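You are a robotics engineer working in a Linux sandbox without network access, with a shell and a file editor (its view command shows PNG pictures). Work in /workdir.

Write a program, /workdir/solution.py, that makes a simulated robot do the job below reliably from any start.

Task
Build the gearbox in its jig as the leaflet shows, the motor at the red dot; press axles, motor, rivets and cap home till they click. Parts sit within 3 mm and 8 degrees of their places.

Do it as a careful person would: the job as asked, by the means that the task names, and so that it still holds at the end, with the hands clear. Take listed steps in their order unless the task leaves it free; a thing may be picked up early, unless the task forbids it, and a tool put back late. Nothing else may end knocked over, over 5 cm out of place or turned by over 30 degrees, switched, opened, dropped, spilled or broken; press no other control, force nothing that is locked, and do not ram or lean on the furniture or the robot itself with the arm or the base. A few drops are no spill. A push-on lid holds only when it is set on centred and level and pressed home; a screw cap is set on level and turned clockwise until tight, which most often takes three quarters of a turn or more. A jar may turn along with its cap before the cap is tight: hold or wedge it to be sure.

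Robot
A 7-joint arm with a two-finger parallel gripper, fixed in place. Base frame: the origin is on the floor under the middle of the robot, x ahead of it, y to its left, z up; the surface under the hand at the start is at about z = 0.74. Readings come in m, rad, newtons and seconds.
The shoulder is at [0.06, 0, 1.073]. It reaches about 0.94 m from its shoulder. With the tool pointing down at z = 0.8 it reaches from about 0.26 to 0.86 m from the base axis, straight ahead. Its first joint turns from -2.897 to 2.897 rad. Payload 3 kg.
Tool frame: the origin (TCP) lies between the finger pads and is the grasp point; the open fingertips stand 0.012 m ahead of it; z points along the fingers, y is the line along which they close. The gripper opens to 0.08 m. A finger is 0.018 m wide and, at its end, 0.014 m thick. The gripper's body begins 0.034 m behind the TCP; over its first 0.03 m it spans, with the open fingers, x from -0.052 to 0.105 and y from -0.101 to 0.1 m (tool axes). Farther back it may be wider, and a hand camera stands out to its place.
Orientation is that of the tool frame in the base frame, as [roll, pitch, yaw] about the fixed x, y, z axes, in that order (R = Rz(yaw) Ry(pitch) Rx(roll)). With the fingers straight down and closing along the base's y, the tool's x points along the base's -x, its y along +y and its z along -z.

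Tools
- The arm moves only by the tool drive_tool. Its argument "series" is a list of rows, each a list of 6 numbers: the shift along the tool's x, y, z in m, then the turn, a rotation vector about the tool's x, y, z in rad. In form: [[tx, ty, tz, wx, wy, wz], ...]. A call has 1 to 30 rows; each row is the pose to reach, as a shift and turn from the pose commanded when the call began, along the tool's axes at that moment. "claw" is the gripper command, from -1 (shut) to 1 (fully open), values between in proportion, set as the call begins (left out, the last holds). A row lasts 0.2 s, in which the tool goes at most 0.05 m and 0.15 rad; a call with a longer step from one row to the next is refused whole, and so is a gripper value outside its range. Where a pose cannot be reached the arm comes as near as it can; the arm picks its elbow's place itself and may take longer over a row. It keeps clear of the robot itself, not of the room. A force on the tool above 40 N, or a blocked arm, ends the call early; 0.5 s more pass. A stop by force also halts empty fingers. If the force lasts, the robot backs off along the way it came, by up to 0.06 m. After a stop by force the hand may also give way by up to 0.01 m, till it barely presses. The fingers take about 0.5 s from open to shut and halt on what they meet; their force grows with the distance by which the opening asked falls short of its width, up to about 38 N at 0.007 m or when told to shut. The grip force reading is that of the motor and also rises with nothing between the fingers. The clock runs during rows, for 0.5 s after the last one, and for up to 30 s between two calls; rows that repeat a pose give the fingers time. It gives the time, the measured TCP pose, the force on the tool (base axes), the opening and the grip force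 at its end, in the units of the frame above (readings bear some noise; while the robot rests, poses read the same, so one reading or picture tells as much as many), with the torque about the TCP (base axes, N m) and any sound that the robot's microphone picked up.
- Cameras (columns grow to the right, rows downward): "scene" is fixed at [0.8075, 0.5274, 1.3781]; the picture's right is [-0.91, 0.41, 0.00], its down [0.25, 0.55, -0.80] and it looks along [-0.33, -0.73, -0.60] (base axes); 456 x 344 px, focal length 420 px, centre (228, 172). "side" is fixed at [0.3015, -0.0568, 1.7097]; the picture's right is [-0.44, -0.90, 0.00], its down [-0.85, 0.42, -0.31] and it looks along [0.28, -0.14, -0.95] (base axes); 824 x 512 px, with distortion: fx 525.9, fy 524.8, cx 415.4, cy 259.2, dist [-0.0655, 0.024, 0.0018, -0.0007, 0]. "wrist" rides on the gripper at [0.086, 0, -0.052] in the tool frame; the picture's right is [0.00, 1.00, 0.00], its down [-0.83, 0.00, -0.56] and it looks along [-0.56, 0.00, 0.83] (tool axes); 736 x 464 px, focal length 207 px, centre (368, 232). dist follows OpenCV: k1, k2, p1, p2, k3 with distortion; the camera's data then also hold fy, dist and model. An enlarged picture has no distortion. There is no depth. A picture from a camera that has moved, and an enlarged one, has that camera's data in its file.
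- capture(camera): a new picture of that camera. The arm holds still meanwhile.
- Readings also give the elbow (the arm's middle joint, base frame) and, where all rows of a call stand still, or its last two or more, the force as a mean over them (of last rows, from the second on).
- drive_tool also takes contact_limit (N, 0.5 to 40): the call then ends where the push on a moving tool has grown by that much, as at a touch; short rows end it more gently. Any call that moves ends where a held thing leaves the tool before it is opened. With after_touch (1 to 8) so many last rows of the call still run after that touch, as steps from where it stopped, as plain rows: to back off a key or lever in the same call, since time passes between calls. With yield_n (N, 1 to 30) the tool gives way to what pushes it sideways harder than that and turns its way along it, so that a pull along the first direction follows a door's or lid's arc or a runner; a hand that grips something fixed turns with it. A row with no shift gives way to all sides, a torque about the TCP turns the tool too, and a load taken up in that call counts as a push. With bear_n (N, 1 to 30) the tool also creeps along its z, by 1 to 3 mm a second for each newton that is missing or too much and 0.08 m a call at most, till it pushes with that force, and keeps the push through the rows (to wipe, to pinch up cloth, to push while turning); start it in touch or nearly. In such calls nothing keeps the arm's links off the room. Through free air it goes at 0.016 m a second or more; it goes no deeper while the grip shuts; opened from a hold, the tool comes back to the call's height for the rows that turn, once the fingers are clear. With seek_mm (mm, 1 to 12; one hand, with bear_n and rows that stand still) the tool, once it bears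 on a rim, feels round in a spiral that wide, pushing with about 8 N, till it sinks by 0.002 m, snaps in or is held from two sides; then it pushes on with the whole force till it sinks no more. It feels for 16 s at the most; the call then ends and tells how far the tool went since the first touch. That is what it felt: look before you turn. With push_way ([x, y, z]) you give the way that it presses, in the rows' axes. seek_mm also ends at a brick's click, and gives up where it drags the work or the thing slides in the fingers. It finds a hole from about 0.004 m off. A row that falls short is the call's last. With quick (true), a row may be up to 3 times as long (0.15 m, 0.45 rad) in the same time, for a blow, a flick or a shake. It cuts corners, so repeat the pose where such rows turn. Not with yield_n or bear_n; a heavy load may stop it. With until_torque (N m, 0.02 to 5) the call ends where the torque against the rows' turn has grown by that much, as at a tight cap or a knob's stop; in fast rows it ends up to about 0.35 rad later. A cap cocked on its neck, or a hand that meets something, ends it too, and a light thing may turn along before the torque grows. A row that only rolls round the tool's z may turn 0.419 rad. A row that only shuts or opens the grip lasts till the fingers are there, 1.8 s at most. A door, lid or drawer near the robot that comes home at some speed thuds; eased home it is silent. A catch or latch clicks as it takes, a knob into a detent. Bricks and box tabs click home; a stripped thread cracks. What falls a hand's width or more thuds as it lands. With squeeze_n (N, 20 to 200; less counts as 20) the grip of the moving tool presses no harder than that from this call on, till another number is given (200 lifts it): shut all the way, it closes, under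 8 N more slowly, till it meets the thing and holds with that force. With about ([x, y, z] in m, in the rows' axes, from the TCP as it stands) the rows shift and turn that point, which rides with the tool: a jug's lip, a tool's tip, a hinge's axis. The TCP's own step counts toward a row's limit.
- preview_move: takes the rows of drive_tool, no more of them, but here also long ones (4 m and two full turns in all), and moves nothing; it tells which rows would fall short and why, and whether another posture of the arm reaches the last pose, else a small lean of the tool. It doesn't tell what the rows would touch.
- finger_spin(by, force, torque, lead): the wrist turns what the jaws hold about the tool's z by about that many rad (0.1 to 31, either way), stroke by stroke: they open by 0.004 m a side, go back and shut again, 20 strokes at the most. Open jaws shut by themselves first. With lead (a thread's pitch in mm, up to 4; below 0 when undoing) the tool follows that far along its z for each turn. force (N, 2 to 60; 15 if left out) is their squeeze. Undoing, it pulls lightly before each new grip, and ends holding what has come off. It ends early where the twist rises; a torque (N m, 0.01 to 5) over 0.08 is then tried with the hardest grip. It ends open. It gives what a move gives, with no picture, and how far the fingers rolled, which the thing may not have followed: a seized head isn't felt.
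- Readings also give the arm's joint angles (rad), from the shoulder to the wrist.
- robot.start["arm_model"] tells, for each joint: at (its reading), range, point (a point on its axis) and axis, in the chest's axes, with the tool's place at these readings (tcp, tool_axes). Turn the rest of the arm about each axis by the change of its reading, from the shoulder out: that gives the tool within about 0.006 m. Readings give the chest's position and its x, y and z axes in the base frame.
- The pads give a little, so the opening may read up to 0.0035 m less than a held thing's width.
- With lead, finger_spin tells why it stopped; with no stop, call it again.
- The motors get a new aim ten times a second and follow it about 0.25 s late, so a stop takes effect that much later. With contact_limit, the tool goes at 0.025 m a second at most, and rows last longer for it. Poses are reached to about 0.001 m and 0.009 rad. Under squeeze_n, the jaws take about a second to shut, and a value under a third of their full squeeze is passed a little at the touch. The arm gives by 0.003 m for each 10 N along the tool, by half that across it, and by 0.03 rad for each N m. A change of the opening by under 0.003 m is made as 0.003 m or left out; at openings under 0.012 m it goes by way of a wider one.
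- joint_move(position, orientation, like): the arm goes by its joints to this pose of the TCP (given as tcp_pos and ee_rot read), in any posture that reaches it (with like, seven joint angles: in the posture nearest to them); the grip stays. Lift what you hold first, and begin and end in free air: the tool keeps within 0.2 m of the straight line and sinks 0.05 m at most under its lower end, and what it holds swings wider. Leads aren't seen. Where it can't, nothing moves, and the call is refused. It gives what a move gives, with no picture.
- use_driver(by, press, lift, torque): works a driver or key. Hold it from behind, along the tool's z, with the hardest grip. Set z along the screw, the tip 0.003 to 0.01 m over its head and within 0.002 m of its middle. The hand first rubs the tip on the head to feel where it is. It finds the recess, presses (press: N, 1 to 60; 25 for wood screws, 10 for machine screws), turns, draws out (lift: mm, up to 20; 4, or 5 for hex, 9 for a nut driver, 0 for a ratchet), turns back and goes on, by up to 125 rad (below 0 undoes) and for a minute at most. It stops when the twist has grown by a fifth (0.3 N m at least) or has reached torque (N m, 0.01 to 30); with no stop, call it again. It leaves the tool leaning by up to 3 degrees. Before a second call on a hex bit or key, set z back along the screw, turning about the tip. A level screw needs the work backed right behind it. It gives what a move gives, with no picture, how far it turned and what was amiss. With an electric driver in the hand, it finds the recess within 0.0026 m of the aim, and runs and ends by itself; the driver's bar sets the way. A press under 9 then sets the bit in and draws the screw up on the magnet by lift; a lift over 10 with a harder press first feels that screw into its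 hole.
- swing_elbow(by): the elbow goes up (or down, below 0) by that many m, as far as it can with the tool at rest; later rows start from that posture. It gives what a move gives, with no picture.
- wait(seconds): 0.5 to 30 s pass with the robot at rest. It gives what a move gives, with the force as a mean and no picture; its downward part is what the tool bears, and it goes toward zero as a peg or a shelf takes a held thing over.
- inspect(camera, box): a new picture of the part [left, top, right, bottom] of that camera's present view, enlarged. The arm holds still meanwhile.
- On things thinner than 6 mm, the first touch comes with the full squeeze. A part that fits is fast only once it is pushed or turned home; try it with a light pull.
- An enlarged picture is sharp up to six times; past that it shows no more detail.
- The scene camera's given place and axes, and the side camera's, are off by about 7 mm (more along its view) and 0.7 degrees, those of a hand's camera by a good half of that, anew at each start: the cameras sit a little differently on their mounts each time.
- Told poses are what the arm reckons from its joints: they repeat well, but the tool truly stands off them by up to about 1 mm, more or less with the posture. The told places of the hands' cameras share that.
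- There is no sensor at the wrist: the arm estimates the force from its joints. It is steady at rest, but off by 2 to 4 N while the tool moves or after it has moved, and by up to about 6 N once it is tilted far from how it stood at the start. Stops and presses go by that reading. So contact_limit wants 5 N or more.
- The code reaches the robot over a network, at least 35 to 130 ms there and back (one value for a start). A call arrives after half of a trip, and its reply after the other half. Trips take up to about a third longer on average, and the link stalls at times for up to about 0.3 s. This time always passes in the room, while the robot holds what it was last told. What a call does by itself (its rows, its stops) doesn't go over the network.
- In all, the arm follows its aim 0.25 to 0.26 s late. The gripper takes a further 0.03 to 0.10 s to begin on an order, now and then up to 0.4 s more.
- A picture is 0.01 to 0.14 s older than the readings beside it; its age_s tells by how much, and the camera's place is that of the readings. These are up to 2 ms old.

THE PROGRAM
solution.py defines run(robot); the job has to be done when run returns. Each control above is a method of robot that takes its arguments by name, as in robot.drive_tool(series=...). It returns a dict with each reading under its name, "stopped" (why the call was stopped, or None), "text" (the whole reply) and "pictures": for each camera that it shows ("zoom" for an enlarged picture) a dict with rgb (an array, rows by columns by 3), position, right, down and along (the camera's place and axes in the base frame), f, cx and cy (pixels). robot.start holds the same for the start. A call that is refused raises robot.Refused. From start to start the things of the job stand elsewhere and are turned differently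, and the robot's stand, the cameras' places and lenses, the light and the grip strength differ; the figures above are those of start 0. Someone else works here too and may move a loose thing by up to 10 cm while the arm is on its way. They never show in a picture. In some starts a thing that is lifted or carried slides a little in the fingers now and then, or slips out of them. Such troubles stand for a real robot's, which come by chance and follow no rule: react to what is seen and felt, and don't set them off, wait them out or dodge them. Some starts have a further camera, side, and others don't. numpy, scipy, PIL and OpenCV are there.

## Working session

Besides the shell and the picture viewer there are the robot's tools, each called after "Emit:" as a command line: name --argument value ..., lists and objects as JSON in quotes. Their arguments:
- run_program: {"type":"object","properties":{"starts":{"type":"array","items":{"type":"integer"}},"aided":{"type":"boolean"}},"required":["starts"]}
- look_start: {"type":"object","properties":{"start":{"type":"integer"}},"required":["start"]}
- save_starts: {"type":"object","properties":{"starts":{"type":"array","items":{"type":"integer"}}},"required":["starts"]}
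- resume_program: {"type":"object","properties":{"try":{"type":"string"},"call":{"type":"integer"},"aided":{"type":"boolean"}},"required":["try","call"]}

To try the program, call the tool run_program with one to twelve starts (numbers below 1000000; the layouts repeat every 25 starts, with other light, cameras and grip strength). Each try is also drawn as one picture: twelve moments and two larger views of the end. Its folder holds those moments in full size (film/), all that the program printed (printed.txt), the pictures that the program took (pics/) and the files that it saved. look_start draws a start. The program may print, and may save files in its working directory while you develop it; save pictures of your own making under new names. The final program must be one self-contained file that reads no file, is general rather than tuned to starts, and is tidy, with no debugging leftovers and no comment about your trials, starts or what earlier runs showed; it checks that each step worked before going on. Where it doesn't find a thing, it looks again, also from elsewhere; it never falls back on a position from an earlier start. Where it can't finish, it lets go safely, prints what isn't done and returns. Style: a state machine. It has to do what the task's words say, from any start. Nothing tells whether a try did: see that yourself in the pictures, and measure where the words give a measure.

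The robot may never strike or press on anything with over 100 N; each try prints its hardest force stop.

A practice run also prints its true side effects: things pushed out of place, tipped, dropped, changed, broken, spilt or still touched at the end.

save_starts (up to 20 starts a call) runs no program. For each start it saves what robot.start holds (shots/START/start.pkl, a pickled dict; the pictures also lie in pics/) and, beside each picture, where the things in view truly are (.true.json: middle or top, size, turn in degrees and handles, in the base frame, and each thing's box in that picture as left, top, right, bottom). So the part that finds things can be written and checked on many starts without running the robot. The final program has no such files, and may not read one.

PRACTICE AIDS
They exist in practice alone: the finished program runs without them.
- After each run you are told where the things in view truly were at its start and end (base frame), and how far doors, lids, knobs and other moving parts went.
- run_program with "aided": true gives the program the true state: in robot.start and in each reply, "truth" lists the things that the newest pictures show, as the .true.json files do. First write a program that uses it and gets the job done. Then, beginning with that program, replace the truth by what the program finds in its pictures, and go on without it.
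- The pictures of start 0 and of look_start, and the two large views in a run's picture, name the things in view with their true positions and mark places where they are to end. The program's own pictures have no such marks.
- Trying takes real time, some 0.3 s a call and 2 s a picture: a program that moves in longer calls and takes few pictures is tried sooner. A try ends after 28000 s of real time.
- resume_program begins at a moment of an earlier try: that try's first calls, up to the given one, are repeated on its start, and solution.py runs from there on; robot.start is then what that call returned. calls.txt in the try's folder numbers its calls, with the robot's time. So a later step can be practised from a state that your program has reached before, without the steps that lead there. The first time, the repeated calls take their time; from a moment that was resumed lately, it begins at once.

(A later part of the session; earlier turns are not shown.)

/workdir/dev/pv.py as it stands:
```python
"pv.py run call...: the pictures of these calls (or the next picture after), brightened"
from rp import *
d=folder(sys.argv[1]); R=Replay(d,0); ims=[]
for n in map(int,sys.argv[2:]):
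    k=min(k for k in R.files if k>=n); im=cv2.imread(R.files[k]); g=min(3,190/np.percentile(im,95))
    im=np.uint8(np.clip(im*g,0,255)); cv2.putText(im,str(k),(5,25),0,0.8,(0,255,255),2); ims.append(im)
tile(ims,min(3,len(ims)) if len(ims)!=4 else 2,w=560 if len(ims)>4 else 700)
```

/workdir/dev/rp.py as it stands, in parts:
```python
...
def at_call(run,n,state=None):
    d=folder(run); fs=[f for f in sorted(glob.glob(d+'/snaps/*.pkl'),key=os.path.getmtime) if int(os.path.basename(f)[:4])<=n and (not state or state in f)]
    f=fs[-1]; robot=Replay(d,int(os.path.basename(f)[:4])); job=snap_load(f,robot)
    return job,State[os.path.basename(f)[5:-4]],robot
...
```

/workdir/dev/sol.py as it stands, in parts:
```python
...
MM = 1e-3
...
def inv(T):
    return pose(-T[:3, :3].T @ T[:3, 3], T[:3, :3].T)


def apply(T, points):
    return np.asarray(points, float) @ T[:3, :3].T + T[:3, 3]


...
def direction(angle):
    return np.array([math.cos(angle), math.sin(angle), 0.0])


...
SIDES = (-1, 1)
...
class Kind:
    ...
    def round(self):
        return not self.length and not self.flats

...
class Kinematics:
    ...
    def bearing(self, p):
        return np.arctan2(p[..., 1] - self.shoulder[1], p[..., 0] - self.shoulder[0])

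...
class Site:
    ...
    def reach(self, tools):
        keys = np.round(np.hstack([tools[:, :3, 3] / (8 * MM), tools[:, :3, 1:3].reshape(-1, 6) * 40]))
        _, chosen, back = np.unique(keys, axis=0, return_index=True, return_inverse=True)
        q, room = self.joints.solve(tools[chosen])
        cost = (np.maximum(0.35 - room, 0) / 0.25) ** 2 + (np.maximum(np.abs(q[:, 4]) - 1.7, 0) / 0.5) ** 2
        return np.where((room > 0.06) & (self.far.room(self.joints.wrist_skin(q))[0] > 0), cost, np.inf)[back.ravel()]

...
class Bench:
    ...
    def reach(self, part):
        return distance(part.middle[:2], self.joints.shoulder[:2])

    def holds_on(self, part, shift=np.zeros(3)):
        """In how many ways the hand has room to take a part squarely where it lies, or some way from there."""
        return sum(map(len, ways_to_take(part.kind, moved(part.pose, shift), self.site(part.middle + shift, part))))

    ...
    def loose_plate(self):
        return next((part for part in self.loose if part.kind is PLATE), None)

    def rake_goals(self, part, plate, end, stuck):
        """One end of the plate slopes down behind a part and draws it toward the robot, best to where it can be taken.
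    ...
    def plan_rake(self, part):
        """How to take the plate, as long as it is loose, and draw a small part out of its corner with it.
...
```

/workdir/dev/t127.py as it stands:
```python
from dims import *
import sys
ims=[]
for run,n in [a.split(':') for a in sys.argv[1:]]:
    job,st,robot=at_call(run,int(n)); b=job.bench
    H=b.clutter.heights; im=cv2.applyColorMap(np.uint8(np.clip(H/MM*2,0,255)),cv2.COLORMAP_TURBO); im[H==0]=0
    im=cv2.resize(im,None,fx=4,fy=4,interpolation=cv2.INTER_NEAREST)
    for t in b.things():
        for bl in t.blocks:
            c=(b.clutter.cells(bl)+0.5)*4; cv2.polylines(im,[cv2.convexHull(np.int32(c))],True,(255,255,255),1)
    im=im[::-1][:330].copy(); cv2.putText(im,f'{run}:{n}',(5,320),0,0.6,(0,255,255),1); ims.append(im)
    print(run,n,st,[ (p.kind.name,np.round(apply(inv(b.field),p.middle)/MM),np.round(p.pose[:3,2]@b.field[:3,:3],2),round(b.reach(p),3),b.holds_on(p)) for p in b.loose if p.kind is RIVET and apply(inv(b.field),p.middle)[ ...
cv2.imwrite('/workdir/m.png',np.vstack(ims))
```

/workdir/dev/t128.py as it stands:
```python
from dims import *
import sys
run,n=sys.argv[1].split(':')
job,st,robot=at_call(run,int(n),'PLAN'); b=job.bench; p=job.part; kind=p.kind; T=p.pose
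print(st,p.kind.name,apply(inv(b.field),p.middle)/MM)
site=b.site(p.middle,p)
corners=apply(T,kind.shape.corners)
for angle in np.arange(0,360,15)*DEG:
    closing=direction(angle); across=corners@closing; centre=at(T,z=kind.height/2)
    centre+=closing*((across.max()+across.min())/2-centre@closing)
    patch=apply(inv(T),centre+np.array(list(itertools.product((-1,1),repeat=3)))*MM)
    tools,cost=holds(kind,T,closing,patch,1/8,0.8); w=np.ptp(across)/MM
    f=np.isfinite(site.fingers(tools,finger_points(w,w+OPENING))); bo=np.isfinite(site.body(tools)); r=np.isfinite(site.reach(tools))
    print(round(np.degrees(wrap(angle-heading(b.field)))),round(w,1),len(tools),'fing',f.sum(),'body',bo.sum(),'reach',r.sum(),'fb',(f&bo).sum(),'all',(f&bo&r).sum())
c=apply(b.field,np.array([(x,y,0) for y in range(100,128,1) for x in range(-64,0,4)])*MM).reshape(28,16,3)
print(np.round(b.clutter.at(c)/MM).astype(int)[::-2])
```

```bash
cd /workdir; cat src/j_job.py | tail -n +421
```

```text
        if in_the_way:
            self.part = min(in_the_way, key=lambda part: self.tries[part] - part.middle[2])
        elif parts:
            self.part = min(parts, key=lambda part: self.tries[part] + distance(part.middle, bench.seat(step)[:3, 3]))
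        return State.LOCATE if in_the_way or parts else State.SEARCH

    def verify(self):
        """Looks closely at what may or may not be a part."""
        if not self.measure():
            self.give_up_place()
        return State.CHOOSE

    def locate(self):
        """Measures the part's pose before it is taken."""
        self.tries["look"] += 1
        if self.tries["look"] > MOST_LOOKS:
            return State.FINISH
        if self.tries[self.part] < 4 and self.measure():
            return self.judge()
        if self.part.score > SURE:
            self.mislaid[self.part.kind] = self.part.middle
        return State.CHOOSE if self.give_up_place() else State.SEARCH

    def plan(self):
        """Chooses a grasp and where to bring the part with it.

        Where there is none, a neighbour has to make way: the part's, or that of the plate which might rake it out.
        Failing that, the part is pushed into the open.
        """
        bench = self.bench
        self.part = part = self.raked or self.part
        self.move = self.guided and bench.plan_push(part, self.step) or \
            bench.plan(part, None if self.aside else self.step, self.tries)
        self.raked = part if self.move and self.move.goal.name in ("rake", "turn") else None
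        if self.raked:
            self.tries[part] += 0.5
            self.part, self.aside = bench.loose_plate(), True
        if self.move:
            return State.PICK
        self.tries[part] += 1
        if bench.in_case(part) and not part.kind.length and self.may_empty():
            return State.LOCATE if self.tries[part] < 2 else State.EMPTY
        near, plate = bench.neighbours(part), bench.loose_plate()
        if plate and not part.kind.length:
            near += bench.neighbours(plate)
        near = [other for other in near if self.tries[other] < self.tries[part]]
        if near:
            self.part, self.aside = near[0], True
            return State.LOCATE
        self.move = None if bench.in_case(part) or part.kind is CASE else bench.plan_shove(part)
        return State.SHOVE if self.move else State.CHOOSE

    def pick(self):
        """Checks the part's place from just above it, goes down gently and takes it."""
        arm, part, move = self.arm, self.part, self.move
        kind = part.kind
        self.picks += 1
        if self.picks > MOST_PICKS:
            return State.FINISH
        clear = max(25 * MM, apply(move.part, kind.shape.corners)[:, 2].max() + 25 * MM - move.tool[2, 3])
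        if not self.travel(moved(move.tool, EZ * clear), (move.width + OPENING) * MM):
            self.tries[part] += 1
            return State.LOCATE
        view = self.photo(apply(move.part, kind.shape.corners), 5 * MM)
        T, met = fit_pose([view], kind, move.part, (1.2, 1.2, 0.4, 0.3, 0.3, 1), (2, 1.2, 0.8, 0.5, 0.35, 0.25),
                          [thing.solid for thing in self.bench.things(part)])
        if met < 0.3 or distance(T[:3, 3], move.part[:3, 3]) > 5.5 * MM:
            self.tries[part] += 1
            self.bench.failed.append(move.tool)
            return State.LOCATE
        tool = T @ inv(move.part) @ move.tool
        arm.move(moved(tool, EZ * (clear - 10 * MM)), speed=0.01)
        if arm.creep(tool, step=2 * MM) and arm.pose[2, 3] - tool[2, 3] > 1.5 * MM:
            self.rise(clear)
            self.tries[part] += 1
            self.bench.failed.append(tool)
            return State.LOCATE
        if lies_thin(kind, T):
            arm.press(6, 2.5 * MM)
        arm.clicked = arm.popped = False
        by_its_point = kind is RIVET and abs(tool[:3, 1] @ T[:3, 2]) > 0.8
        arm.grip(move.width * MM)
        arm.grip(0.0 if move.rough else max(move.width - (2 if by_its_point else 9), 0) * MM)
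        self.bench.spares.clear()
        self.held = moved(inv(tool) @ T, (inv(arm.pose) @ tool)[:3, 3] * (1, 0, 1))
        self.grip = arm.gap
        if self.lost() or not move.rough and abs(arm.gap / MM - move.width + 0.7) > 2.5:
            self.tries[part] += 1
            self.held = None
            arm.grip((move.width + OPENING) * MM)
            self.rise(clear)
            return State.LOCATE
        self.tries[move.goal.name] += 1
        self.tries["insert"] = 0
        self.error = np.eye(4)
        if move.goal.name == "home":
            move.spot = moved(arm.aim @ self.held, EZ * (move.spot[2, 3] - T[2, 3]))
            return State.INSERT
        self.rise(35 * MM)
        return State.CARRY

    def rake(self):
        """Draws a part out of its corner with the plate, which then goes back to where it lay."""
        arm, move = self.arm, self.move
        arm.creep(moved(arm.aim, (move.end - move.spot)[:3, 3]), 10, 3 * MM)
        way = unit((move.end - move.spot)[:3, 3])
        gone = (self.error @ arm.pose @ self.held - move.spot)[:3, 3] @ way
        self.raked.pose = moved(self.raked.pose, way * max(gone - 20 * MM, 0.0))
        arm.creep(moved(arm.aim, (EZ - way) * 8 * MM), 10, 3 * MM)
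        self.rise(40 * MM)
        home = plain_goal("aside", move.part)
        self.move = replace(move, goal=home, spot=home.seat, end=None)
        self.error = np.eye(4)
        return State.CARRY

    def shove(self):
        """Pushes a part away from what keeps the fingers from it; where it comes to lie has to be seen."""
        arm, part, move = self.arm, self.part, self.move
        if not self.travel(moved(move.tool, 35 * MM * EZ), 0.0):
            return State.CHOOSE
        arm.creep(move.tool, 6, 1.5 * MM)
        arm.creep(moved(arm.aim, (move.end - move.tool)[:3, 3]), 10, 2 * MM)
        self.rise(35 * MM)
        self.bench.failed.append(move.tool)
        self.mislaid[part.kind] = part.middle
        self.bench.loose.remove(part)
        return State.SEARCH

    def empty(self):
        """Empties the case, as a part seems to lie in it where the fingers cannot get at it.

        What lifts off is laid aside, one part at a time; then the case is taken out to be tipped.
        """
        bench = self.bench
        top = bench.topmost()
        self.emptying = bool(top)
        if top:
            self.begin_step(top)
            self.part, self.aside = bench.built[top], True
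            bench.undo(top)
            return State.LOCATE
        self.move = bench.plan_pour(bench.built[STEPS[0]])
        if not self.move:
            self.pours = MOST_POURS
            return State.CHOOSE
        self.begin_step(STEPS[0])
        self.part, self.aside = bench.built.pop(self.step), False
        bench.loose = [self.part] + [part for part in bench.loose if not bench.on_jig(part)]
        return State.PICK

    def pour(self):
        """Gives the part time to fall out of the tipped case, which then goes back into the jig."""
        arm, seat = self.arm, self.bench.seat(self.step)
        self.pours += 1
        arm.follow([moved(arm.aim, EZ * lift * MM) for lift in (12, 0, 12, 0, 0, 0, 0)])
        self.mislaid.update(dict.fromkeys(self.bench.missing(), self.move.goal.seat[:3, 3]))
        self.move = replace(self.move, goal=guided_goal("seat", CASE, seat, self.step.entry, (0,), 0.0), spot=seat)
        return State.CARRY

    def above_goal(self, height):
        """The tool's pose with the part so far above where it begins to be guided."""
        move = self.move
        top = max(move.goal.entry - move.lift(self.part.kind), 0.0) if move.goal.entry else 0.0
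        return inv(self.error) @ moved(move.spot, EZ * (top + height)) @ inv(self.held)

    def dropped(self):
        """Forgets a part that has slipped; if it has caught between the fingers again, it is put down first."""
        arm, part = self.arm, self.part
        part.pose = arm.pose @ self.held
        if arm.gap > arm.asked + 0.6 * MM:
            self.set_down()
        else:
            self.rise(30 * MM)
        self.held = None
        self.mislaid[part.kind] = part.middle
        self.bench.loose.remove(part)
        return State.SEARCH

    def carry(self):
        """Brings the part above its goal."""
        goal = self.move.goal
        height = 35 if self.part.kind.length and goal.name != "pour" else 10
        arrived = not self.lost() and self.travel(self.above_goal(height * MM))
        if self.lost():
            return self.dropped()
        if not arrived:
            return State.WITHDRAW
        if goal.name == "pour":
            return State.POUR
        return State.ALIGN if goal.entry or goal.name == "rake" else State.INSERT

    def align(self):
        """Measures the part in the hand and the goal under it, and brings the one over the other."""
        arm, bench, part, goal = self.arm, self.bench, self.part, self.move.goal
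        before = self.held
        part.pose = arm.pose @ before
        points = np.vstack([*part.blocks, moved(goal.seat, EZ * goal.entry)[:3, 3]])
        met = self.find_in_hand(self.close_up(bench.jig if goal.name == "seat" else bench.board, points))
        self.askew = met < (0.45 if part.kind is MOTOR else 0.57) and self.tries["askew"] < 2
        if self.askew:
            self.tries["askew"] += 1
            return State.WITHDRAW
        if np.linalg.norm(rotvec(self.held @ inv(before))) > 4 * DEG:
            self.tries["insert"] += 1
            move = self.tries["insert"] < len(RETRIES) and bench.plan_onward(part, self.in_hand(), goal)
            self.move = move or self.move
            return State.CARRY if move else State.WITHDRAW
        trust, toward, across = RETRIES[self.tries["insert"]]
        self.error = nudged(np.eye(4), trust * np.r_[self.error[:3, 3], rotvec(self.error)])
        self.shift = frame_along(-EZ, arm.aim[:3, 0]) @ (toward, across, 0) * MM
        arm.move(moved(self.above_goal(3 * MM), self.shift), speed=0.004, rest=1)
        return State.INSERT

    def insert(self):
        """Lowers the part gently into its goal."""
        arm, move, goal = self.arm, self.move, self.move.goal
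        tool = inv(self.error) @ move.spot @ inv(self.held)
        lift = move.lift(self.part.kind)
        clicks = goal.name in ("seat", "home") and self.step.clicks
        if not goal.entry:
            arm.creep(tool, 7, 1.2 * MM)
            return State.RAKE if goal.name == "rake" else State.RELEASE
        tool = moved(tool, self.shift * (goal.name != "home"))
        arrived = self.lower(tool, max(goal.entry - lift - 3 * MM if clicks else 0.0, 1.2 * MM))
        if self.lost():
            return self.dropped()
        if goal.name == "home" or arrived:
            upright = tilt_of(tool @ UPSIDE_DOWN) < 15 * DEG and lift < 0.5 * MM
            return State.PRESS if clicks and (upright or goal.name == "home") else State.RELEASE
        self.tries["insert"] += 1
        if arm.blocked or self.tries["insert"] >= len(RETRIES):
            self.bench.failed.append(tool)
            return State.WITHDRAW
        arm.move(moved(arm.aim, EZ * max(self.above_goal(4 * MM)[2, 3] - arm.aim[2, 3], 3 * MM)), speed=0.004, rest=2)
        return State.ALIGN

    def press(self):
        """Presses the held part home till it clicks; an axle that is down already gently, lest the fingers slide."""
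        self.tries["press"] += 1
        short = self.arm.pose[2, 3] - (inv(self.error) @ self.move.spot @ inv(self.held))[2, 3]
        if self.part.kind is AXLE and self.move.goal.name == "home" and short < 0.7 * MM:
            self.arm.press(18, 1.2 * MM)
        else:
            self.arm.press(32, short + 3 * MM)
        return State.RELEASE

    def withdraw(self):
        """Takes a part that will not go in to a holder or a free spot, to begin with it anew."""
        bench, part, name = self.bench, self.part, self.move.goal.name
        self.rise(20 * MM)
        ways, goals = self.in_hand(), []
        if name == "seat" and part.kind in HOLDERS and not self.askew:
            goals += bench.holder_goals(part, 0.0)
        if name != "aside":
            goals.append(bench.aside_goal(part, 5.0))
        self.move, self.error, self.raked, self.askew, self.tries["insert"] = None, np.eye(4), None, False, 0
        for goal in goals:
            self.move = bench.plan_onward(part, ways, goal, self.move)
        if self.move:
            return State.CARRY
        self.set_down()
        return State.LOCATE

    def release(self):
        """Opens a little, or more where something is wedged between the fingers, and backs off upward."""
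        arm, part, goal = self.arm, self.part, self.move.goal
        part.pose = self.error @ arm.pose @ self.held
        arm.grip(self.move.width * MM + (OPENING - 2) * MM)
        if arm.gap > arm.asked + 1.5 * MM:
            arm.grip(arm.gap + 4 * MM)
        self.held = None
        self.rise(max(25 * MM, np.vstack(part.blocks)[:, 2].max() + 25 * MM - arm.aim[2, 3]))
        if self.raked:
            self.part, self.raked, self.aside = self.raked, None, self.raked.kind is not self.step.kind
            return State.LOCATE
        if goal.name not in ("seat", "home"):
            if goal.entry:
                part.pose = moved(part.pose, -EZ * self.move.lift(part.kind))
            return State.CHOOSE if self.aside else State.LOCATE
        return State.CHECK

    def check(self):
        """Looks whether the part sits where the leaflet shows it, and heeds a snap that was heard to come undone."""
        bench, part, step = self.bench, self.part, self.step
        kind, seat = part.kind, bench.seat(step)
        above = np.clip(self.offset_from_seat()[1], 0, step.entry) * MM
        view = self.close_up(bench.jig, np.vstack([apply(seat, kind.shape.corners), part.middle]))
        view.pose = self.error @ view.pose
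        solids = [thing.solid for thing in bench.things(part)]
        spread = (0.6, 0.6, 1, 0.5, 0.5, 0.5) if kind.length else (0.2, 0.2, 1.5, 1, 1, 1)
        T, met = max((fit_pose([view], kind, moved(seat, EZ * lift), spread, (1, 0.6, 0.4, 0.25), solids)
                      for lift in np.arange(0, above + 1.5 * MM, 2.5 * MM)), key=second)
        if met > 0.4:
            part.pose = T
        following = self.judge() if met > 0.6 else State.LOCATE
        if self.arm.popped and (step.clicks or not self.arm.clicked):
            axles = [other for other in bench.built if other.kind is AXLE and other is not step]
            if kind is PLATE:
                for axle in axles:
                    bench.undo(axle)
            else:
                self.suspects = sorted(axles, key=lambda axle: abs(axle.seat[0] - step.seat[0]))[:3]
            following = State.CHOOSE
        self.arm.popped = False
        return following

    def finish(self):
        """Tells what is not done, puts down what is held and takes the hand clear."""
        left = [step.kind.name for step in STEPS if not self.bench or step not in self.bench.built]
        print("Not built in: " + ", ".join(left) if left else "The gearbox is built.")
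        if self.held is not None:
            self.set_down()
        if self.bench:
            self.travel(pose(self.bench.free_spot() + 0.22 * EZ, tool_axes(yaw_and_lean(self.arm.aim)[0])))
        return State.DONE


def run(robot):
    Job(robot).run()
```

```bash
cd /workdir; grep -n "" runs/057_start717/trace.txt | sed -n '1,2000p' | grep -E "^[0-9]+:\[?(37[5-9]|38|39|4[012]|6[01][0-9]|62)" | cut -c1-260 | head -80; ls runs/057_start717; head -5 runs/057_start717/trace.txt
```

```text
309:[375] CHOOSE->LOCATE rivet b=[180.36 130.57   5.43] t90 q3=0.33 cpu=1.7 t=630
310:[375] LOCATE->PLAN rivet b=[179.91 130.12   5.77] t90 q3=-0.14 cpu=2.4 t=641
312:[379] PLAN->LOCATE rivet b=[   4.12 -108.36    4.84] t90 q3=-0.14 cpu=34.0 t=641
313:[379] LOCATE->PLAN rivet b=[   4.13 -108.43    5.03] t90 q3=0.12 cpu=0.8 t=677
315:[383] PLAN->PICK rivet b=[   4.13 -108.43    5.03] t90 goal=lying cost=11.5 w=16.0 rough=False tilt 0->0 lift=5.4 mid=[4.5  0.   7.85] q3=0.12 cpu=0.4 t=677
316:[383] PICK->CARRY rivet b=[   4.13 -108.43    5.03] t90 gap=15.4 q3=0.19 cpu=0.2 t=688
318:[390] CARRY->INSERT rivet b=[   4.13 -108.43    5.03] t90 q3=0.13 cpu=0.1 t=691
319:[391] INSERT->RELEASE rivet b=[   4.13 -108.43    5.03] t90 q3=0.12 cpu=0.0 t=693
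320:[392] RELEASE->CHOOSE rivet b=[-129.62 -201.78    5.95] t90 q3=0.15 cpu=0.0 t=696
321:[394] CHOOSE->LOCATE rivet b=[179.91 130.12   5.77] t90 q3=0.15 cpu=2.2 t=696
322:[394] LOCATE->PLAN rivet b=[180.17 130.07   5.23] t90 q3=-0.14 cpu=1.8 t=705
324:[398] PLAN->PICK plate b=[  58.18 -149.97   11.1 ] t1 goal=rake cost=17.7 w=54.0 rough=False tilt 34->6 lift=28.5 mid=[36.75 -0.   36.16] q3=-0.14 cpu=22.6 t=705
325:[398] PICK->CARRY plate b=[  58.18 -149.97   11.1 ] t1 gap=53.2 q3=-0.18 cpu=0.2 t=745
327:[406] CARRY->ALIGN plate b=[  58.18 -149.97   11.1 ] t1 q3=0.29 cpu=0.6 t=750
328:[407] ALIGN->INSERT plate b=[167.44 101.67  69.15] t28 q3=0.28 cpu=0.4 t=753
331:[410] INSERT->RAKE plate b=[167.44 101.67  69.15] t28 q3=0.28 cpu=0.0 t=754
332:[411] RAKE->CARRY plate b=[167.44 101.67  69.15] t28 q3=0.30 cpu=0.0 t=762
333:[414] CARRY->INSERT plate b=[167.44 101.67  69.15] t28 q3=-0.27 cpu=0.8 t=767
334:[415] INSERT->RELEASE plate b=[167.44 101.67  69.15] t28 q3=-0.28 cpu=0.0 t=773
335:[416] RELEASE->LOCATE rivet b=[161.55  99.29   5.23] t90 q3=-0.28 cpu=0.0 t=776
336:[418] LOCATE->PLAN rivet b=[163.23  83.31   4.93] t90 q3=0.18 cpu=1.4 t=783
338:[422] PLAN->CHOOSE rivet b=[163.23  83.31   4.93] t90 q3=0.18 cpu=16.5 t=783
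339:[422] CHOOSE->LOCATE rivet b=[163.23  83.31   4.93] t90 q3=0.18 cpu=2.0 t=783
340:[422] LOCATE->PLAN rivet b=[163.09  83.21   5.11] t90 q3=0.04 cpu=2.2 t=807
342:[426] PLAN->CHOOSE rivet b=[163.09  83.21   5.11] t90 q3=0.04 cpu=16.3 t=807
343:[426] CHOOSE->LOCATE plate b=[  58.04 -149.45   12.15] t1 q3=0.04 cpu=2.0 t=807
344:[426] LOCATE->PLAN plate b=[  59.42 -149.26   10.77] t0 q3=-0.19 cpu=0.5 t=834
459:[603] INSERT->PRESS rivet b=[-233.26 -119.92   45.58] t0 seat[0.04 1.49 0.22] q3=0.08 cpu=0.0 t=1151
460:[604] PRESS->RELEASE rivet b=[-233.26 -119.92   45.58] t0 seat[0.04 1.49 0.22] q3=0.08 cpu=0.0 t=1155
463:[607] RELEASE->CHECK rivet b=[-233.21 -120.26   43.81] t0 seat[ 0.34 -0.28  0.15] q3=0.09 cpu=0.0 t=1159
464:[609] CHECK->CHOOSE rivet b=[-233.29 -119.93   44.09] t0 seat[0. 0. 0.] q3=0.09 cpu=0.6 t=1159
467:[611] CHOOSE->LOCATE rivet b=[163.09  83.21   5.11] t90 q3=0.09 cpu=0.0 t=1159
468:[611] LOCATE->PLAN rivet b=[163.53  82.2    5.34] t89 q3=-0.27 cpu=1.4 t=1167
470:[615] PLAN->CHOOSE rivet b=[163.53  82.2    5.34] t89 q3=-0.27 cpu=11.1 t=1167
471:[615] CHOOSE->LOCATE rivet b=[163.53  82.2    5.34] t89 q3=-0.27 cpu=0.0 t=1167
472:[615] LOCATE->PLAN rivet b=[163.85  82.17   4.98] t90 q3=-0.16 cpu=1.6 t=1183
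474:[619] PLAN->CHOOSE rivet b=[163.85  82.17   4.98] t90 q3=-0.16 cpu=11.7 t=1183
475:[619] CHOOSE->LOCATE rivet b=[163.85  82.17   4.98] t90 q3=-0.16 cpu=0.0 t=1183
476:[619] LOCATE->PLAN rivet b=[164.2   82.28   4.92] t90 q3=-0.29 cpu=1.4 t=1200
478:[623] PLAN->CHOOSE rivet b=[164.2   82.28   4.92] t90 q3=-0.29 cpu=11.0 t=1200
479:[623] CHOOSE->LOCATE rivet b=[164.2   82.28   4.92] t90 q3=-0.29 cpu=0.0 t=1200
480:[623] LOCATE->PLAN rivet b=[163.59  82.47   5.11] t90 q3=-0.15 cpu=1.4 t=1216
482:[627] PLAN->CHOOSE rivet b=[163.59  82.47   5.11] t90 q3=-0.15 cpu=11.0 t=1216
483:[627] CHOOSE->LOCATE rivet b=[163.59  82.47   5.11] t90 q3=-0.15 cpu=0.0 t=1216
484:[627] LOCATE->SEARCH rivet b=[163.59  82.47   5.11] t90 q3=-0.15 cpu=0.0 t=1216
485:[627] SEARCH->CHOOSE rivet b=[163.59  82.47   5.11] t90 roller[ 105 -255    5].94; cap[174 -22   6].99; rivet[163  84   4].18 fix=[-0.02 -1.09  1.87][-0.08  0.07  0.32] q3=-0.38 cpu=6.5 t=1254
calls.txt
film
film.png
log.pkl
pics
printed.txt
snaps
solution.py
start.pkl
trace.txt
[0] SURVEY->CHOOSE  axle[-126  -58   23]; axle[-90 -58  23]; axle[-18 -58  22]; axle[-54 -58  23]; case[-143 -274   17]; plate[  58 -150   11]; output gear[128  57  20].96; white gear[-76  55  18].80; white gear[-125   55   18].79; white gear[-25  55  18].78; roller[ 105 -255    5].94; cap[174 -22   6].99; red sleeve[ -3 -34  13].94; yellow sleeve[ 86 -80  12].77; blue sleeve[-39 -29  10].93; motor[-111 -110    8].75; rivet[   4 -108    5].57; rivet[  41 -251    6].52; rivet[-306 -268    6].42; rivet[180 131   5].29 fix=[-0.02 -1.09  1.87][-0.08  0.07  0.32] q3=1.41 cpu=23.4 t=29
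    fit board met=0.74 d=[ 0.18  0.48 -0.45] r=[-0.01  0.    1.3 ]
    fit jig met=0.80 d=[-0.61  0.27 -0.  ] r=[ 0.   -0.   -1.19]
    fit jig met=0.71 d=[-0.09  0.08  0.04] r=[-0.01 -0.01  0.02]
    fit jig met=0.79 d=[-0.6   0.23 -0.01] r=[ 0.   -0.   -1.19]
```

```bash
cd /workdir/dev; python t128.py 057_start717:422; python t127.py 057_start717:422; cp ../m.png ../m1.png; python pv.py 057_start717 419 420 421 422
```

```text
State.PLAN rivet [163.234  83.307   4.929]
89 10.5 605 fing 63 body 0 reach 2 fb 0 all 0
104 11.5 607 fing 89 body 0 reach 128 fb 0 all 0
119 13.9 613 fing 102 body 0 reach 149 fb 0 all 0
134 15.6 611 fing 58 body 0 reach 169 fb 0 all 0
149 16.7 613 fing 6 body 0 reach 154 fb 0 all 0
164 16.6 607 fing 0 body 0 reach 155 fb 0 all 0
179 16.5 605 fing 0 body 0 reach 173 fb 0 all 0
-166 16.7 607 fing 0 body 0 reach 53 fb 0 all 0
-151 15.9 613 fing 0 body 0 reach 0 fb 0 all 0
-136 14.2 611 fing 0 body 0 reach 0 fb 0 all 0
-121 11.9 613 fing 0 body 0 reach 0 fb 0 all 0
-106 10.7 607 fing 0 body 0 reach 0 fb 0 all 0
-91 10.5 605 fing 63 body 0 reach 15 fb 0 all 0
-76 11.5 607 fing 89 body 0 reach 128 fb 0 all 0
-61 13.9 613 fing 102 body 0 reach 170 fb 0 all 0
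-46 15.6 611 fing 58 body 0 reach 169 fb 0 all 0
-31 16.7 613 fing 6 body 0 reach 129 fb 0 all 0
-16 16.6 607 fing 0 body 0 reach 109 fb 0 all 0
-1 16.5 605 fing 0 body 0 reach 80 fb 0 all 0
14 16.7 607 fing 0 body 0 reach 0 fb 0 all 0
29 15.9 613 fing 0 body 0 reach 0 fb 0 all 0
44 14.2 611 fing 0 body 0 reach 0 fb 0 all 0
59 11.9 613 fing 0 body 0 reach 0 fb 0 all 0
74 10.7 607 fing 0 body 18 reach 0 fb 0 all 0
[[42 42 42 42 42 42 42 49 42 42 42 42 42 42 42 42]
 [34 34 34 34 34 34 34 42 34 34 34 34 34 34 34 34]
 [34 34 34 34 34 34 34 42 34 34 34 34 34 34 34 34]
 [27 27 27 27 27 27 27 34 27 27 27 27 27 27 27 27]
 [27 27 27 27 27 27 27 34 27 27 27 27 27 27 27 27]
 [19 19 19 19 19 19 19 27 19 19 19 19 19 19 19 19]
 [19 19 19 19 19 19 19 27 19 19 19 19 19 19 19 19]
 [12 12 12 12 12 12 12 19 12 12 12 12 12 12 12 12]
 [12 12 12 12 12 12 12 19 12 12 12 12 12 12 12 12]
 [ 0  0  0  0  0  0  0 12  0  0  0  0  0  0  0  0]
 [ 0  0  0  0  0  0  0 12  0  0  0  0  0  0  0  0]
 [ 0  0  0  0  0  0  0  0  0  0  0  0  0  0  0  0]
 [ 0  0  0  0  0  0  0  0  0  0  0  0  0  0  0  0]
 [ 0  0  0  0  0  0  0  0  0  0  0  0  0  0  0  0]]
057_start717 422 State.LOCATE []
```

```bash
cd /workdir; cat src/f_plan.py
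```

```text
# ---------------------------------------------------------------- room for the hand

def skin(sections, spacing):
    """Points over a body whose sections across z are rectangles (z, x0, x1, y0, y1); the first one is its face."""
    sections = np.array(sections, float)
    points = []
    for i, (a, b) in enumerate(zip(sections, sections[1:])):
        for t in np.linspace(0, 1, math.ceil(abs(b[0] - a[0]) / (1.5 * spacing)) + 1)[min(i, 1):]:
            z, x0, x1, y0, y1 = a + t * (b - a)
            xs, ys = (np.linspace(lo, hi, math.ceil(abs(hi - lo) / spacing) + 1) for lo, hi in ((x0, x1), (y0, y1)))
            points += [(x, y, z) for x in xs for y in ys
                       if z == sections[0, 0] or x in (xs[0], xs[-1]) or y in (ys[0], ys[-1])]
    return np.array(points) * MM


def finger_points(shut, opened):
    """The space that both fingers sweep between two openings (mm)."""
    inner, outer = shut / 2, opened / 2
    one = np.vstack([skin([(12, -9, 9, inner, outer + 14), (-2, -9, 9, inner, outer + 18)], 3.5),
                     skin([(-8, -10, 10, inner, outer + 21), (-20, -10.5, 10.5, inner, outer + 26)], 6)])
    return np.vstack([one, one * (1, -1, 1)])


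BODY = np.vstack([
    skin([(-36, -20, 20, -98, 98), (-50, -22, 22, -102, 102)], 11),
    skin([(-70, -26, 26, -104, 104), (-126, -33, 33, -104, 104)], 26),
    skin([(-45, -52, -20, -19, 19), (-85, -52, -20, -19, 19)], 11),
    skin([(-49, 86, 93, -14, 14), (-59, 72, 105, -14, 14), (-72, 70, 111, -14, 14), (-90, 50, 100, -14, 14)], 11),
    *(circle(14) * 58 * MM - EZ * depth * MM for depth in range(120, 300, 35))])
SIGHT = np.linspace((25, 0, -8), (80, 0, -48), 10) * MM     # from the camera to the fingers


class Relief:
    """The height of everything round a place, widened by each of some margins."""

    def __init__(self, heights, origin, cell, margins):
        self.origin, self.cell = origin, cell
        self.maps = [cv2.dilate(heights, disc(margin * MM / cell)) for margin in margins]

    def room(self, points):
        """For each margin, by how much the rows of points stay above everything."""
        cells = ((points[..., :2] - self.origin) / self.cell + 0.5).astype(np.int32).clip(0, len(self.maps[0]) - 1)
        index = cells[..., 1] * len(self.maps[0]) + cells[..., 0]
        return [(points[..., 2] - heights.ravel()[index]).min(-1) for heights in self.maps]

    def clearance(self, tools, points):
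        """The same for points that ride on each of many poses of the tool."""
        return np.hstack([self.room(carried(tools[i:i + 64], points)) for i in range(0, len(tools), 64)])

    def skim(self, tools, load, floor):
        """A row of poses, raised or lowered to pass just over everything: a part that slips must not fall far."""
        points = carried(tools, load)
        room = np.minimum(self.room(points)[-1] - 11 * MM, points[..., 2].min(1) - floor - 25 * MM)
        room[[0, -1]] = np.minimum(room[[0, -1]], 0)
        apart = np.abs(np.subtract.outer(*[np.arange(len(tools))] * 2))
        heights = (tools[:, 2, 3] - room - np.maximum(apart - 1, 0) * 10 * MM).max(1)
        return [moved(T, EZ * (height - T[2, 3])) for T, height in zip(tools, heights)]


def carried(tools, points):
    return points.astype(np.float32) @ tools[:, :3, :3].transpose(0, 2, 1).astype(np.float32) + \
        tools[:, None, :3, 3].astype(np.float32)


@dataclass
class Site:
    """Rates poses of the tool near one place: how well the arm reaches them and how much room the hand has."""
    joints: Kinematics
    near: Relief
    far: Relief
    failed: list
    most_tilt: float = 60 * DEG

    def reach(self, tools):
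        keys = np.round(np.hstack([tools[:, :3, 3] / (8 * MM), tools[:, :3, 1:3].reshape(-1, 6) * 40]))
        _, chosen, back = np.unique(keys, axis=0, return_index=True, return_inverse=True)
        q, room = self.joints.solve(tools[chosen])
        cost = (np.maximum(0.35 - room, 0) / 0.25) ** 2 + (np.maximum(np.abs(q[:, 4]) - 1.7, 0) / 0.5) ** 2
        return np.where((room > 0.06) & (self.far.room(self.joints.wrist_skin(q))[0] > 0), cost, np.inf)[back.ravel()]

    def body(self, tools):
        tight, wide = self.far.clearance(tools, BODY)
        cost = 0.4 * (wide < 2.4 * MM) + 0.4 * np.maximum(1 - tight / (8 * MM), 0)
        cost += 1.5 * (self.far.clearance(tools, SIGHT)[0] < 0)
        return np.where(tight > 2.4 * MM, cost, np.inf)

    def fingers(self, tools, points):
        rooms = self.near.clearance(tools, points) < 0.6 * MM
        return np.where(rooms[0], np.inf, 0.8 * rooms[1] + 0.3 * rooms[2])

    def aloft(self, tools, points):
        return np.where(self.far.clearance(tools, points)[1] > 10 * MM, 0.0, np.inf)

    def rate(self, tools, points, aloft=False):
        shape = tools.shape[:-2]
        tools = tools.reshape(-1, 4, 4)
        tilt = np.arccos(np.clip(-tools[:, 2, 2], -1, 1))
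        bearing = self.joints.bearing(tools[:, :3, 3])
        turned = 1 + tools[:, 0, 0] * np.cos(bearing) + tools[:, 1, 0] * np.sin(bearing)
        cost = np.where(tilt < self.most_tilt, 0.6 * (tilt / (30 * DEG)) ** 2 + 0.12 * turned, np.inf)
        for T in self.failed:
            near = np.linalg.norm(tools[:, :3, 3] - T[:3, 3], axis=1) < 0.045
            cost += 2.5 * near * ((tools[:, :3, :3] * T[:3, :3]).sum((1, 2)) > 1 + 2 * math.cos(20 * DEG))
        for test in (self.reach, self.body, lambda rows: (self.aloft if aloft else self.fingers)(rows, points)):
            left = np.isfinite(cost)
            if left.any():
                cost[left] += test(tools[left])
        return cost.reshape(shape)


# ---------------------------------------------------------------- grasps

OPENING = 6.0           # by how many mm the fingers stand wider than a part
LEANS = np.array([0, 4, 8, 12, 16, 20, 25, 30, 34, 38, 42, 45, 48, 50, 52]) * DEG
# The heights of the fingertips over a part's underside that are tried, in mm.
RISES = np.r_[-4, -2, 0.8, 1.6, 2.6, 4, 5.5, 7, 8.5, 10, 11.2, 12.5, 14:28:2, 27.5]
PAD_CORNERS = np.array([(x, 0, z) for x in (-9, 9) for z in (12, -6)]) * MM


@dataclass
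class Grasp:
    """A way to take a part and, once that is planned, where to bring it."""
    cost: float
    tool: np.ndarray            # where the tool takes the part
    part: np.ndarray            # the part's pose at that moment
    width: float
    rough: bool = False         # good only to move the part to a free spot
    goal: object = None
    spot: np.ndarray = None     # the part's pose when it is let go, or set down to rake
    end: np.ndarray = None      # its pose when it has raked; the tool's when it has shoved

    def lift(self, kind):
        """How far above the goal's seat the part is let go, whichever end of it is up."""
        return at(self.spot, z=kind.height / 2)[2] - at(self.goal.seat, z=kind.height / 2)[2]


def tilt_of(T):
    return angle_between(T[:3, 2], EZ)


def spins(centre, count):
    """Turns about the upright line through a point."""
    angles = np.arange(count) * 2 * math.pi / count
    return np.array([pose(centre) @ flat_pose(0, 0, 0, angle) @ pose(-centre) for angle in angles])


def settled(kind, T, within=5):
    """A part's pose, stood plumb where it is so within some degrees; a round one with its y level."""
    middle, axis = at(T, z=kind.height / 2), T[:3, 2]
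    if abs(axis[2]) > math.cos(within * DEG) and not kind.length:
        axis = EZ * np.sign(axis[2])
    return pose(middle - axis * kind.height / 2 * MM, frame_along(axis, -EZ if kind.round else T[:3, 0]))


def lies_thin(kind, T):
    """Whether the fingers have to touch the ground to get hold of a part."""
    return kind is AXLE and abs(T[2, 2]) < 0.2


def sections(kind, T):
    """By what a part may be held: a white gear by its pinion unless that is down, by its wheel unless it lies flat."""
    if kind is not GEAR or T[2, 2] > 0.8:
        return [kind]
    return [WHEEL] if T[2, 2] < -0.7 else [GEAR, WHEEL]


def closings(kind, T):
    """The ways to close on a part: direction, width, the points that the pads may meet, their weight, a cost."""
    zs = np.arange(kind.band[0] + 0.25, kind.band[1], 0.5)
    line = np.outer(zs, EZ) * MM
    share = 0.5 / min(9.0, kind.band[1] - kind.band[0])
    plumb = abs(T[2, 2]) > math.cos(5 * DEG)
    if kind.length:
        strip = np.vstack([line + EX * x * MM for x in np.arange(-kind.length / 2, kind.length / 2, 2)])
        ways = [(T[:3, 1], kind.width, strip, share / 8, 0.0)]
    elif kind is MOTOR and plumb:
        ways = [(T[:3, :3] @ direction(a * DEG), 20, line, share, c) for a, c in ((90, 0.0), (65, 0.4), (115, 0.4))]
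        ways.append((T[:3, 0], 14.5, line, share, 0.2))
    elif kind is MOTOR:
        across = unit(np.cross(EZ, T[:3, 2]))
        ways = [(across, 20, line, share, 0.0) if abs(across @ T[:3, 1]) > 0.75 else (T[:3, 0], 14.5, line, share, 0.3)]
    elif lies_thin(kind, T):
        ways = [(T[:3, 1], kind.width, line - 1.2 * MM * EX, 4 * share, 0.0)]
    else:
        ways = [(T[:3, 1], kind.width, line, share, 0.0)]
    if abs(T[2, 2]) < 0.35 and not kind.length and not kind.shelf and kind is not AXLE:
        face = np.vstack([circle(12) * r * MM for r in (0.6, 1.4)]) + EZ * kind.height / 2 * MM
        ways.append((T[:3, 2], kind.height, face, 1 / 24, 1.5))
    if kind.round and plumb:
        return ways
    return [(side * way[0], *way[1:]) for way in ways for side in SIDES]


def grip_costs(kind, T, R, places, patch, weight, least):
    """How poorly the pads hold a part with the tool turned by R at each place; infinite where they meet too little."""
    seen = (patch @ R - (places @ R)[:, None]) / MM
    inside = np.minimum(np.minimum(9 - np.abs(seen[..., 0]), 12 - seen[..., 2]), seen[..., 2] + 6)
    cover = np.clip(inside / 2, 0, 1) * weight
    share = cover.sum(1)
    contact = (cover[:, None] @ seen)[:, 0] / np.maximum(share, 1e-9)[:, None]
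    cost = 3 * (1 - np.minimum(share, 1)) ** 2 + 0.3 * (contact[:, 0] / 6) ** 2 + 0.2 * ((contact[:, 2] - 6) / 6) ** 2
    good = (share > least) & (places @ R[:, 2] - (apply(T, kind.shape.corners) @ R[:, 2]).min() < 31 * MM)
    if kind.shelf:
        good &= (places - T[:3, 3]) @ T[:3, 2] + (PAD_CORNERS @ R.T @ T[:3, 2]).min() > (kind.shelf + 0.6) * MM
    return np.where(good, cost, np.inf)


def holds(kind, T, closing, patch, weight, least=0.25):
    """Poses of the tool that close along one direction on a part, and the cost of each for its grip."""
    patch = apply(T, patch)
    middle = patch.mean(0)
    base = frame_along(np.cross(np.cross(closing, -EZ), closing), np.cross(closing, -EZ))
    ahead, down = base[:, 0], base[:, 2]
    lowest = (apply(T, kind.shape.corners) @ down).max()
    if kind.shelf and T[2, 2] > 0.99:
        lowest = at(T, z=kind.shelf) @ down
    span = np.abs((patch - middle) @ ahead).max() / MM
    shifts = np.arange(-60, 61, 10.0) if kind.length else np.arange(-24, 24.1, 1.5)
    shifts = shifts[np.abs(shifts) < span + (0 if kind.length else 7)]
    offsets = np.array([ahead * shift - down * rise for shift, rise in itertools.product(shifts, RISES)]) * MM
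    tools, costs = [], []
    for lean in np.r_[-LEANS[:0:-1], LEANS]:
        R = base @ rot(EY * lean)
        centre = R @ np.array([-5.5 * np.sin(2 * lean), 0, 7]) * MM
        depth = lowest - (PAD_CORNERS @ R.T @ down).max() - middle @ down
        tools.append(np.tile(pose(middle - ahead * (centre @ ahead) + down * depth, R), (len(offsets), 1, 1)))
        tools[-1][:, :3, 3] += offsets
        costs.append(grip_costs(kind, T, R, tools[-1][:, :3, 3], patch, weight, least))
    tools, cost = np.concatenate(tools), np.concatenate(costs)
    if kind.length:
        cost += (((tools[:, :3, 3] - middle) @ ahead) / (40 * MM)) ** 2
    return tools[np.isfinite(cost)], cost[np.isfinite(cost)]


def ways_to_take(kind, T, site):
    """For each way of closing, the holds that have room, cheapest first."""
    T = settled(kind, T)
    turns = spins(T[:3, 3], 24 if kind.round and abs(T[2, 2]) > 0.9999 else 1)
    for section in sections(kind, T):
        for closing, width, patch, weight, extra in closings(section, T):
            tools, cost = holds(section, T, closing, patch, weight)
            if len(tools):
                rated = site.rate(turns @ tools[:, None], finger_points(width, width + OPENING))
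                cost = cost + extra + rated.min(1) + (closing[2] / 0.2) ** 2
                best = rated.argmin(1)
                order = [i for i in np.argsort(cost) if np.isfinite(cost[i])]
                yield [Grasp(cost[i], turns[best[i]] @ tools[i], turns[best[i]] @ T, width) for i in order]


def rough_ways(kind, T, site, slant):
    """Holds that leave the part's pose in the hand in doubt: the case by a post, a small part askew.

    The line along which the fingers close rises by slant (degrees), which gets the hand into a corner.
    """
    if kind is CASE and not slant:
        for place in POSTS:
            for grasps in ways_to_take(POST, T @ pose(np.r_[place, 0] * MM), site):
                yield [Grasp(g.cost, g.tool, T, g.width, True) for g in grasps]
    elif not kind.length and (slant or tilt_of(T) > 5 * DEG):
        levels = (np.mean(kind.band), kind.height / 2) if kind is RIVET else (kind.height / 2,)
        kind = kind if tilt_of(T) < 5 * DEG else replace(kind, shelf=0)
        corners = apply(T, kind.shape.corners)
        corners = corners[kind.shape.corners[:, 2] > kind.shelf * MM] if kind.shelf else corners
        for level, angle in itertools.product(levels, np.arange(0, 360, 15) * DEG):
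            closing = unit(direction(angle) + EZ * math.tan(slant * DEG))
            across = corners @ closing
            centre = at(T, z=level)
            centre[2] = max(centre[2], corners[:, 2].max() - 5 * MM) if slant else centre[2]
            centre += closing * ((across.max() + across.min()) / 2 - centre @ closing)
            patch = apply(inv(T), centre + np.array(list(itertools.product((-1, 1), repeat=3))) * MM)
            tools, cost = holds(kind, T, closing, patch, 1 / 8, 0.8)
            width = np.ptp(across) / MM
            if len(tools):
                cost = cost + site.rate(tools, finger_points(width, width + OPENING))
                yield [Grasp(cost[i], tools[i], T, width, True) for i in np.argsort(cost) if np.isfinite(cost[i])]


def cheapest_move(ways, goal, site, best=None):
    """The grasp, and the pose among a goal's, that together cost least, or else the best so far."""
    for grasps in ways:
        for start in range(0, len(grasps), 40):
            batch = grasps[start:start + 40]
            if best and batch[0].cost + goal.costs.min() >= best.cost:
                break
            width = batch[0].width
            in_part = np.array([inv(g.part) @ g.tool for g in batch])
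            fingers = finger_points(width, width + OPENING - 2)
            cost = site.rate(goal.poses @ in_part[:, None], fingers) + goal.costs
            if goal.ends is not None:
                cost += site.rate(goal.ends @ in_part[:, None], fingers)
            cost += np.array([g.cost for g in batch])[:, None]
            i, j = np.unravel_index(cost.argmin(), cost.shape)
            if cost[i, j] < (best.cost if best else np.inf):
                end = None if goal.ends is None else goal.ends[j]
                best = replace(batch[i], cost=cost[i, j], goal=goal, spot=goal.poses[j], end=end)
    return best
```

View /workdir/m1.png

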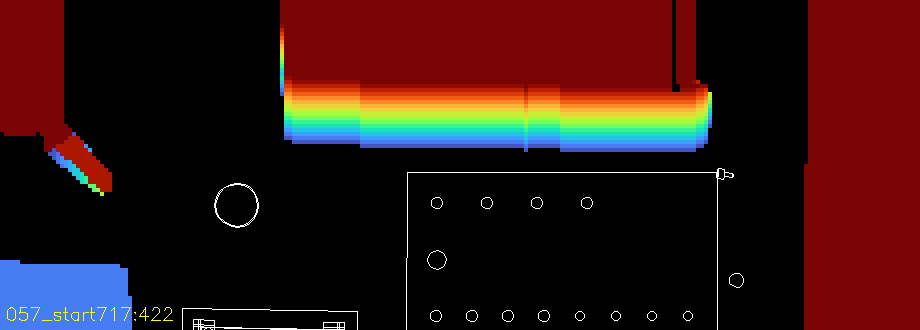

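View /workdir/m.png

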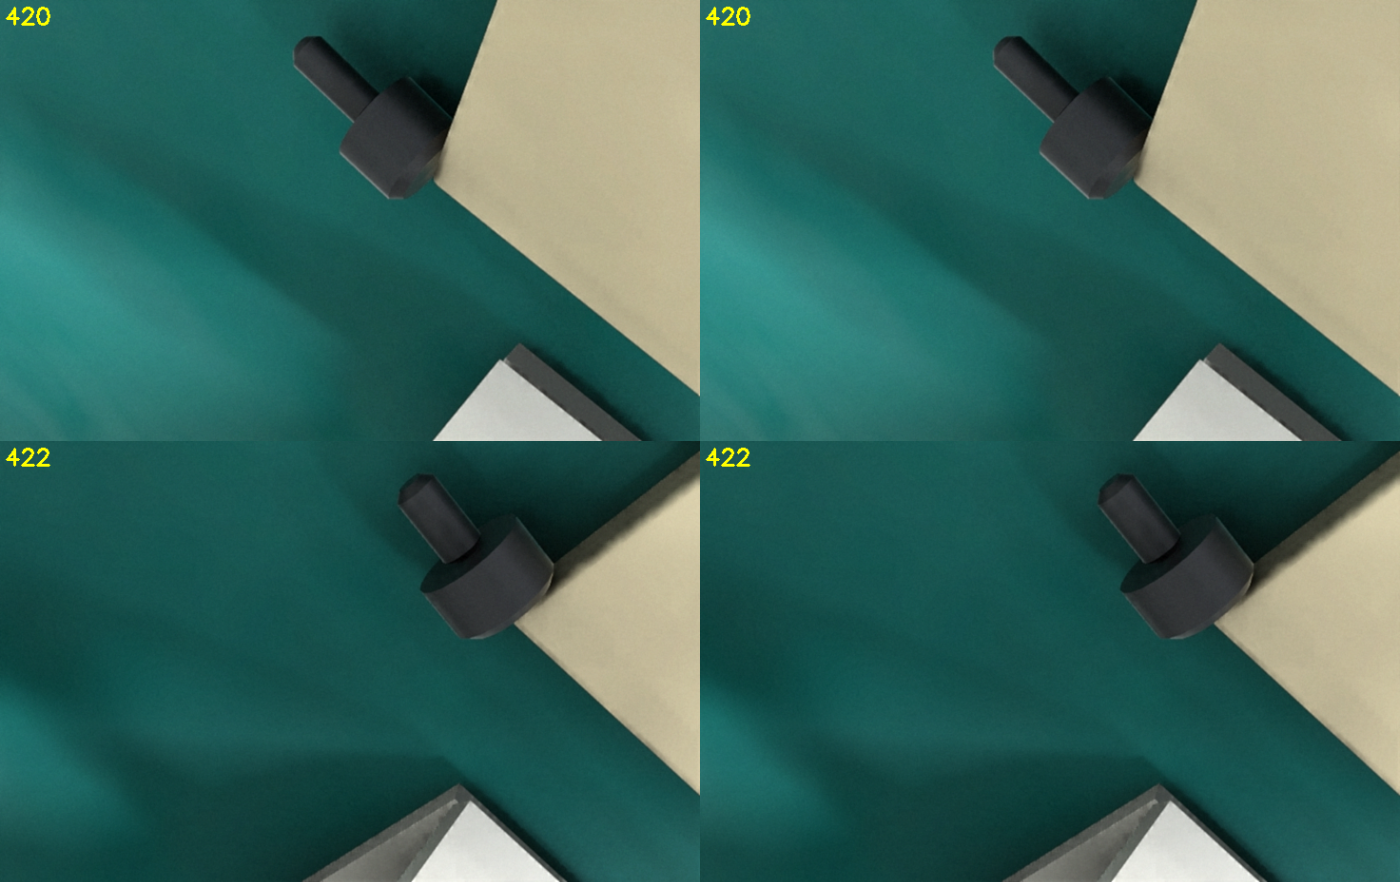

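```bash
cd /workdir/dev; cat > t131.py <<'E'
from dims import *
import sys,time
run,n=sys.argv[1].split(':')
job,st,robot=at_call(run,int(n),'PLAN'); b=job.bench; p=job.part
print(st,p.kind.name,apply(inv(b.field),p.middle)/MM,'reach',b.reach(p))
plate=b.loose_plate()
stuck = cache(lambda *cell: 7 / (1 + b.holds_on(p, np.array(cell) * 8 * MM) / 15))
for end in SIDES:
    g=b.rake_goals(p,plate,end,stuck); print(end,sum(len(x.poses) for x in g), g[0].costs[:3] if g else None)
t=time.time(); m=b.plan_rake(p); print(time.time()-t, m and (m.goal.name,m.cost,np.round(b.field[:3,:3].T@(m.end-m.spot)[:3,3]/MM) if m.end is not None else None, np.round(apply(inv(b.field),m.spot[:3,3])/MM), np.round(b.field[:3,:3].T@m.spot[:3,0],2)))
print('inward',b.field[:3,:3].T@-direction(b.joints.bearing(p.middle)))
E
python t131.py 057_start717:422;python t131.py 057_start717:398; cat dims.py | head -30
```

```text
State.PLAN rivet [163.234  83.307   4.929] reach 0.8307553808719275
-1 0 None
1 0 None
3.515488386154175 None
inward [-0.446 -0.895  0.   ]
State.PLAN rivet [180.173 130.073   5.233] reach 0.8801843190529832
-1 591 [8.968 9.018 9.098]
1 591 [ 9.968 10.016 10.018]
20.76645278930664 ('rake', np.float64(17.691318221841158), array([-29., -48.,   0.]), array([167., 101.,  34.]), array([ 0.58,  0.66, -0.47]))
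inward [-0.44  -0.898  0.   ]
from fv import *
from scipy.optimize import minimize
def loc(run,n):
    job,st,robot=at_call(run,n,'LOCATE'); p=job.part; vs=[view_at(job,robot,k) for k in pics_after(robot,robot.n,2)]
    sol._quiet[0]+=1; sc,T=ib(p.kind,p.middle,vs,job.bench.things(p),job.bench.floor,p.pose); sol._quiet[0]-=1
    return job,vs,T
def measure(mk,dims,free,vs,T,spread=(2,2,2,.01,.01,.01),others=(),widths=(0.6,0.4,0.3,0.2,0.15,0.1,0.1)):
    "fit with shapes whose point count is frozen by a fixed sampling"
    d=dict(dims); sp=np.r_[np.array(spread[:3])*MM,np.array(spread[3:])*DEG,np.full(len(free),1.0)]; x=np.zeros(len(sp))
    D=lambda x:{**dims,**{f:dims[f]+x[6+i] for i,f in enumerate(free)}}
    for w in widths:
        S=mk(D(x)); To=nudged(T,x[:6]); G=[]
        for v in vs:
            pts,px,nr=seen_edges(v,S,To,others); eye=apply(inv(To),v.eye); J=np.zeros((len(pts),len(x)))
            for i in range(6): J[:,i]=((v.project(apply(nudged(T,x[:6]+1e-6*np.eye(6)[i]),pts))-px)*nr).sum(1)/1e-6
            allp=S.edges(eye)[0]; idx=[int(np.argmin(((allp-p)**2).sum(1))) for p in pts]
            for i in range(len(free)):
                for h in (1e-4,-1e-4):
                    a=mk(D(x+h*np.eye(len(x))[6+i])).edges(eye)[0]
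                    if len(a)==len(allp): J[:,6+i]=((v.project(apply(To,a[idx]))-px)*nr).sum(1)/h; break
            sg=max(w*v.f*MM/distance(v.eye,To[:3,3]),1.); G.append((J,*edge_peaks(v,px,nr,2.5*sg),np.full(len(pts),sg)))
        J,pk,st,sg=(np.concatenate(g) for g in zip(*G)); step=np.zeros(len(x))
        for _ in range(5):
            lk=st*np.exp(-.5*((pk-(J@step)[:,None])/sg[:,None])**2); W=lk/(lk.sum(1,keepdims=True)+.25)
            step=np.linalg.solve(J.T@(J*(W.sum(1)/sg**2)[:,None])+np.diag(sp**-2.),J.T@((W*pk).sum(1)/sg**2)-x/sp**2)
        x=x+step
    print('met',round(lk.max(1).mean(),2),{f:round(float(D(x)[f]),2) for f in free},end=' ')
    return D(x),nudged(T,x[:6])
```

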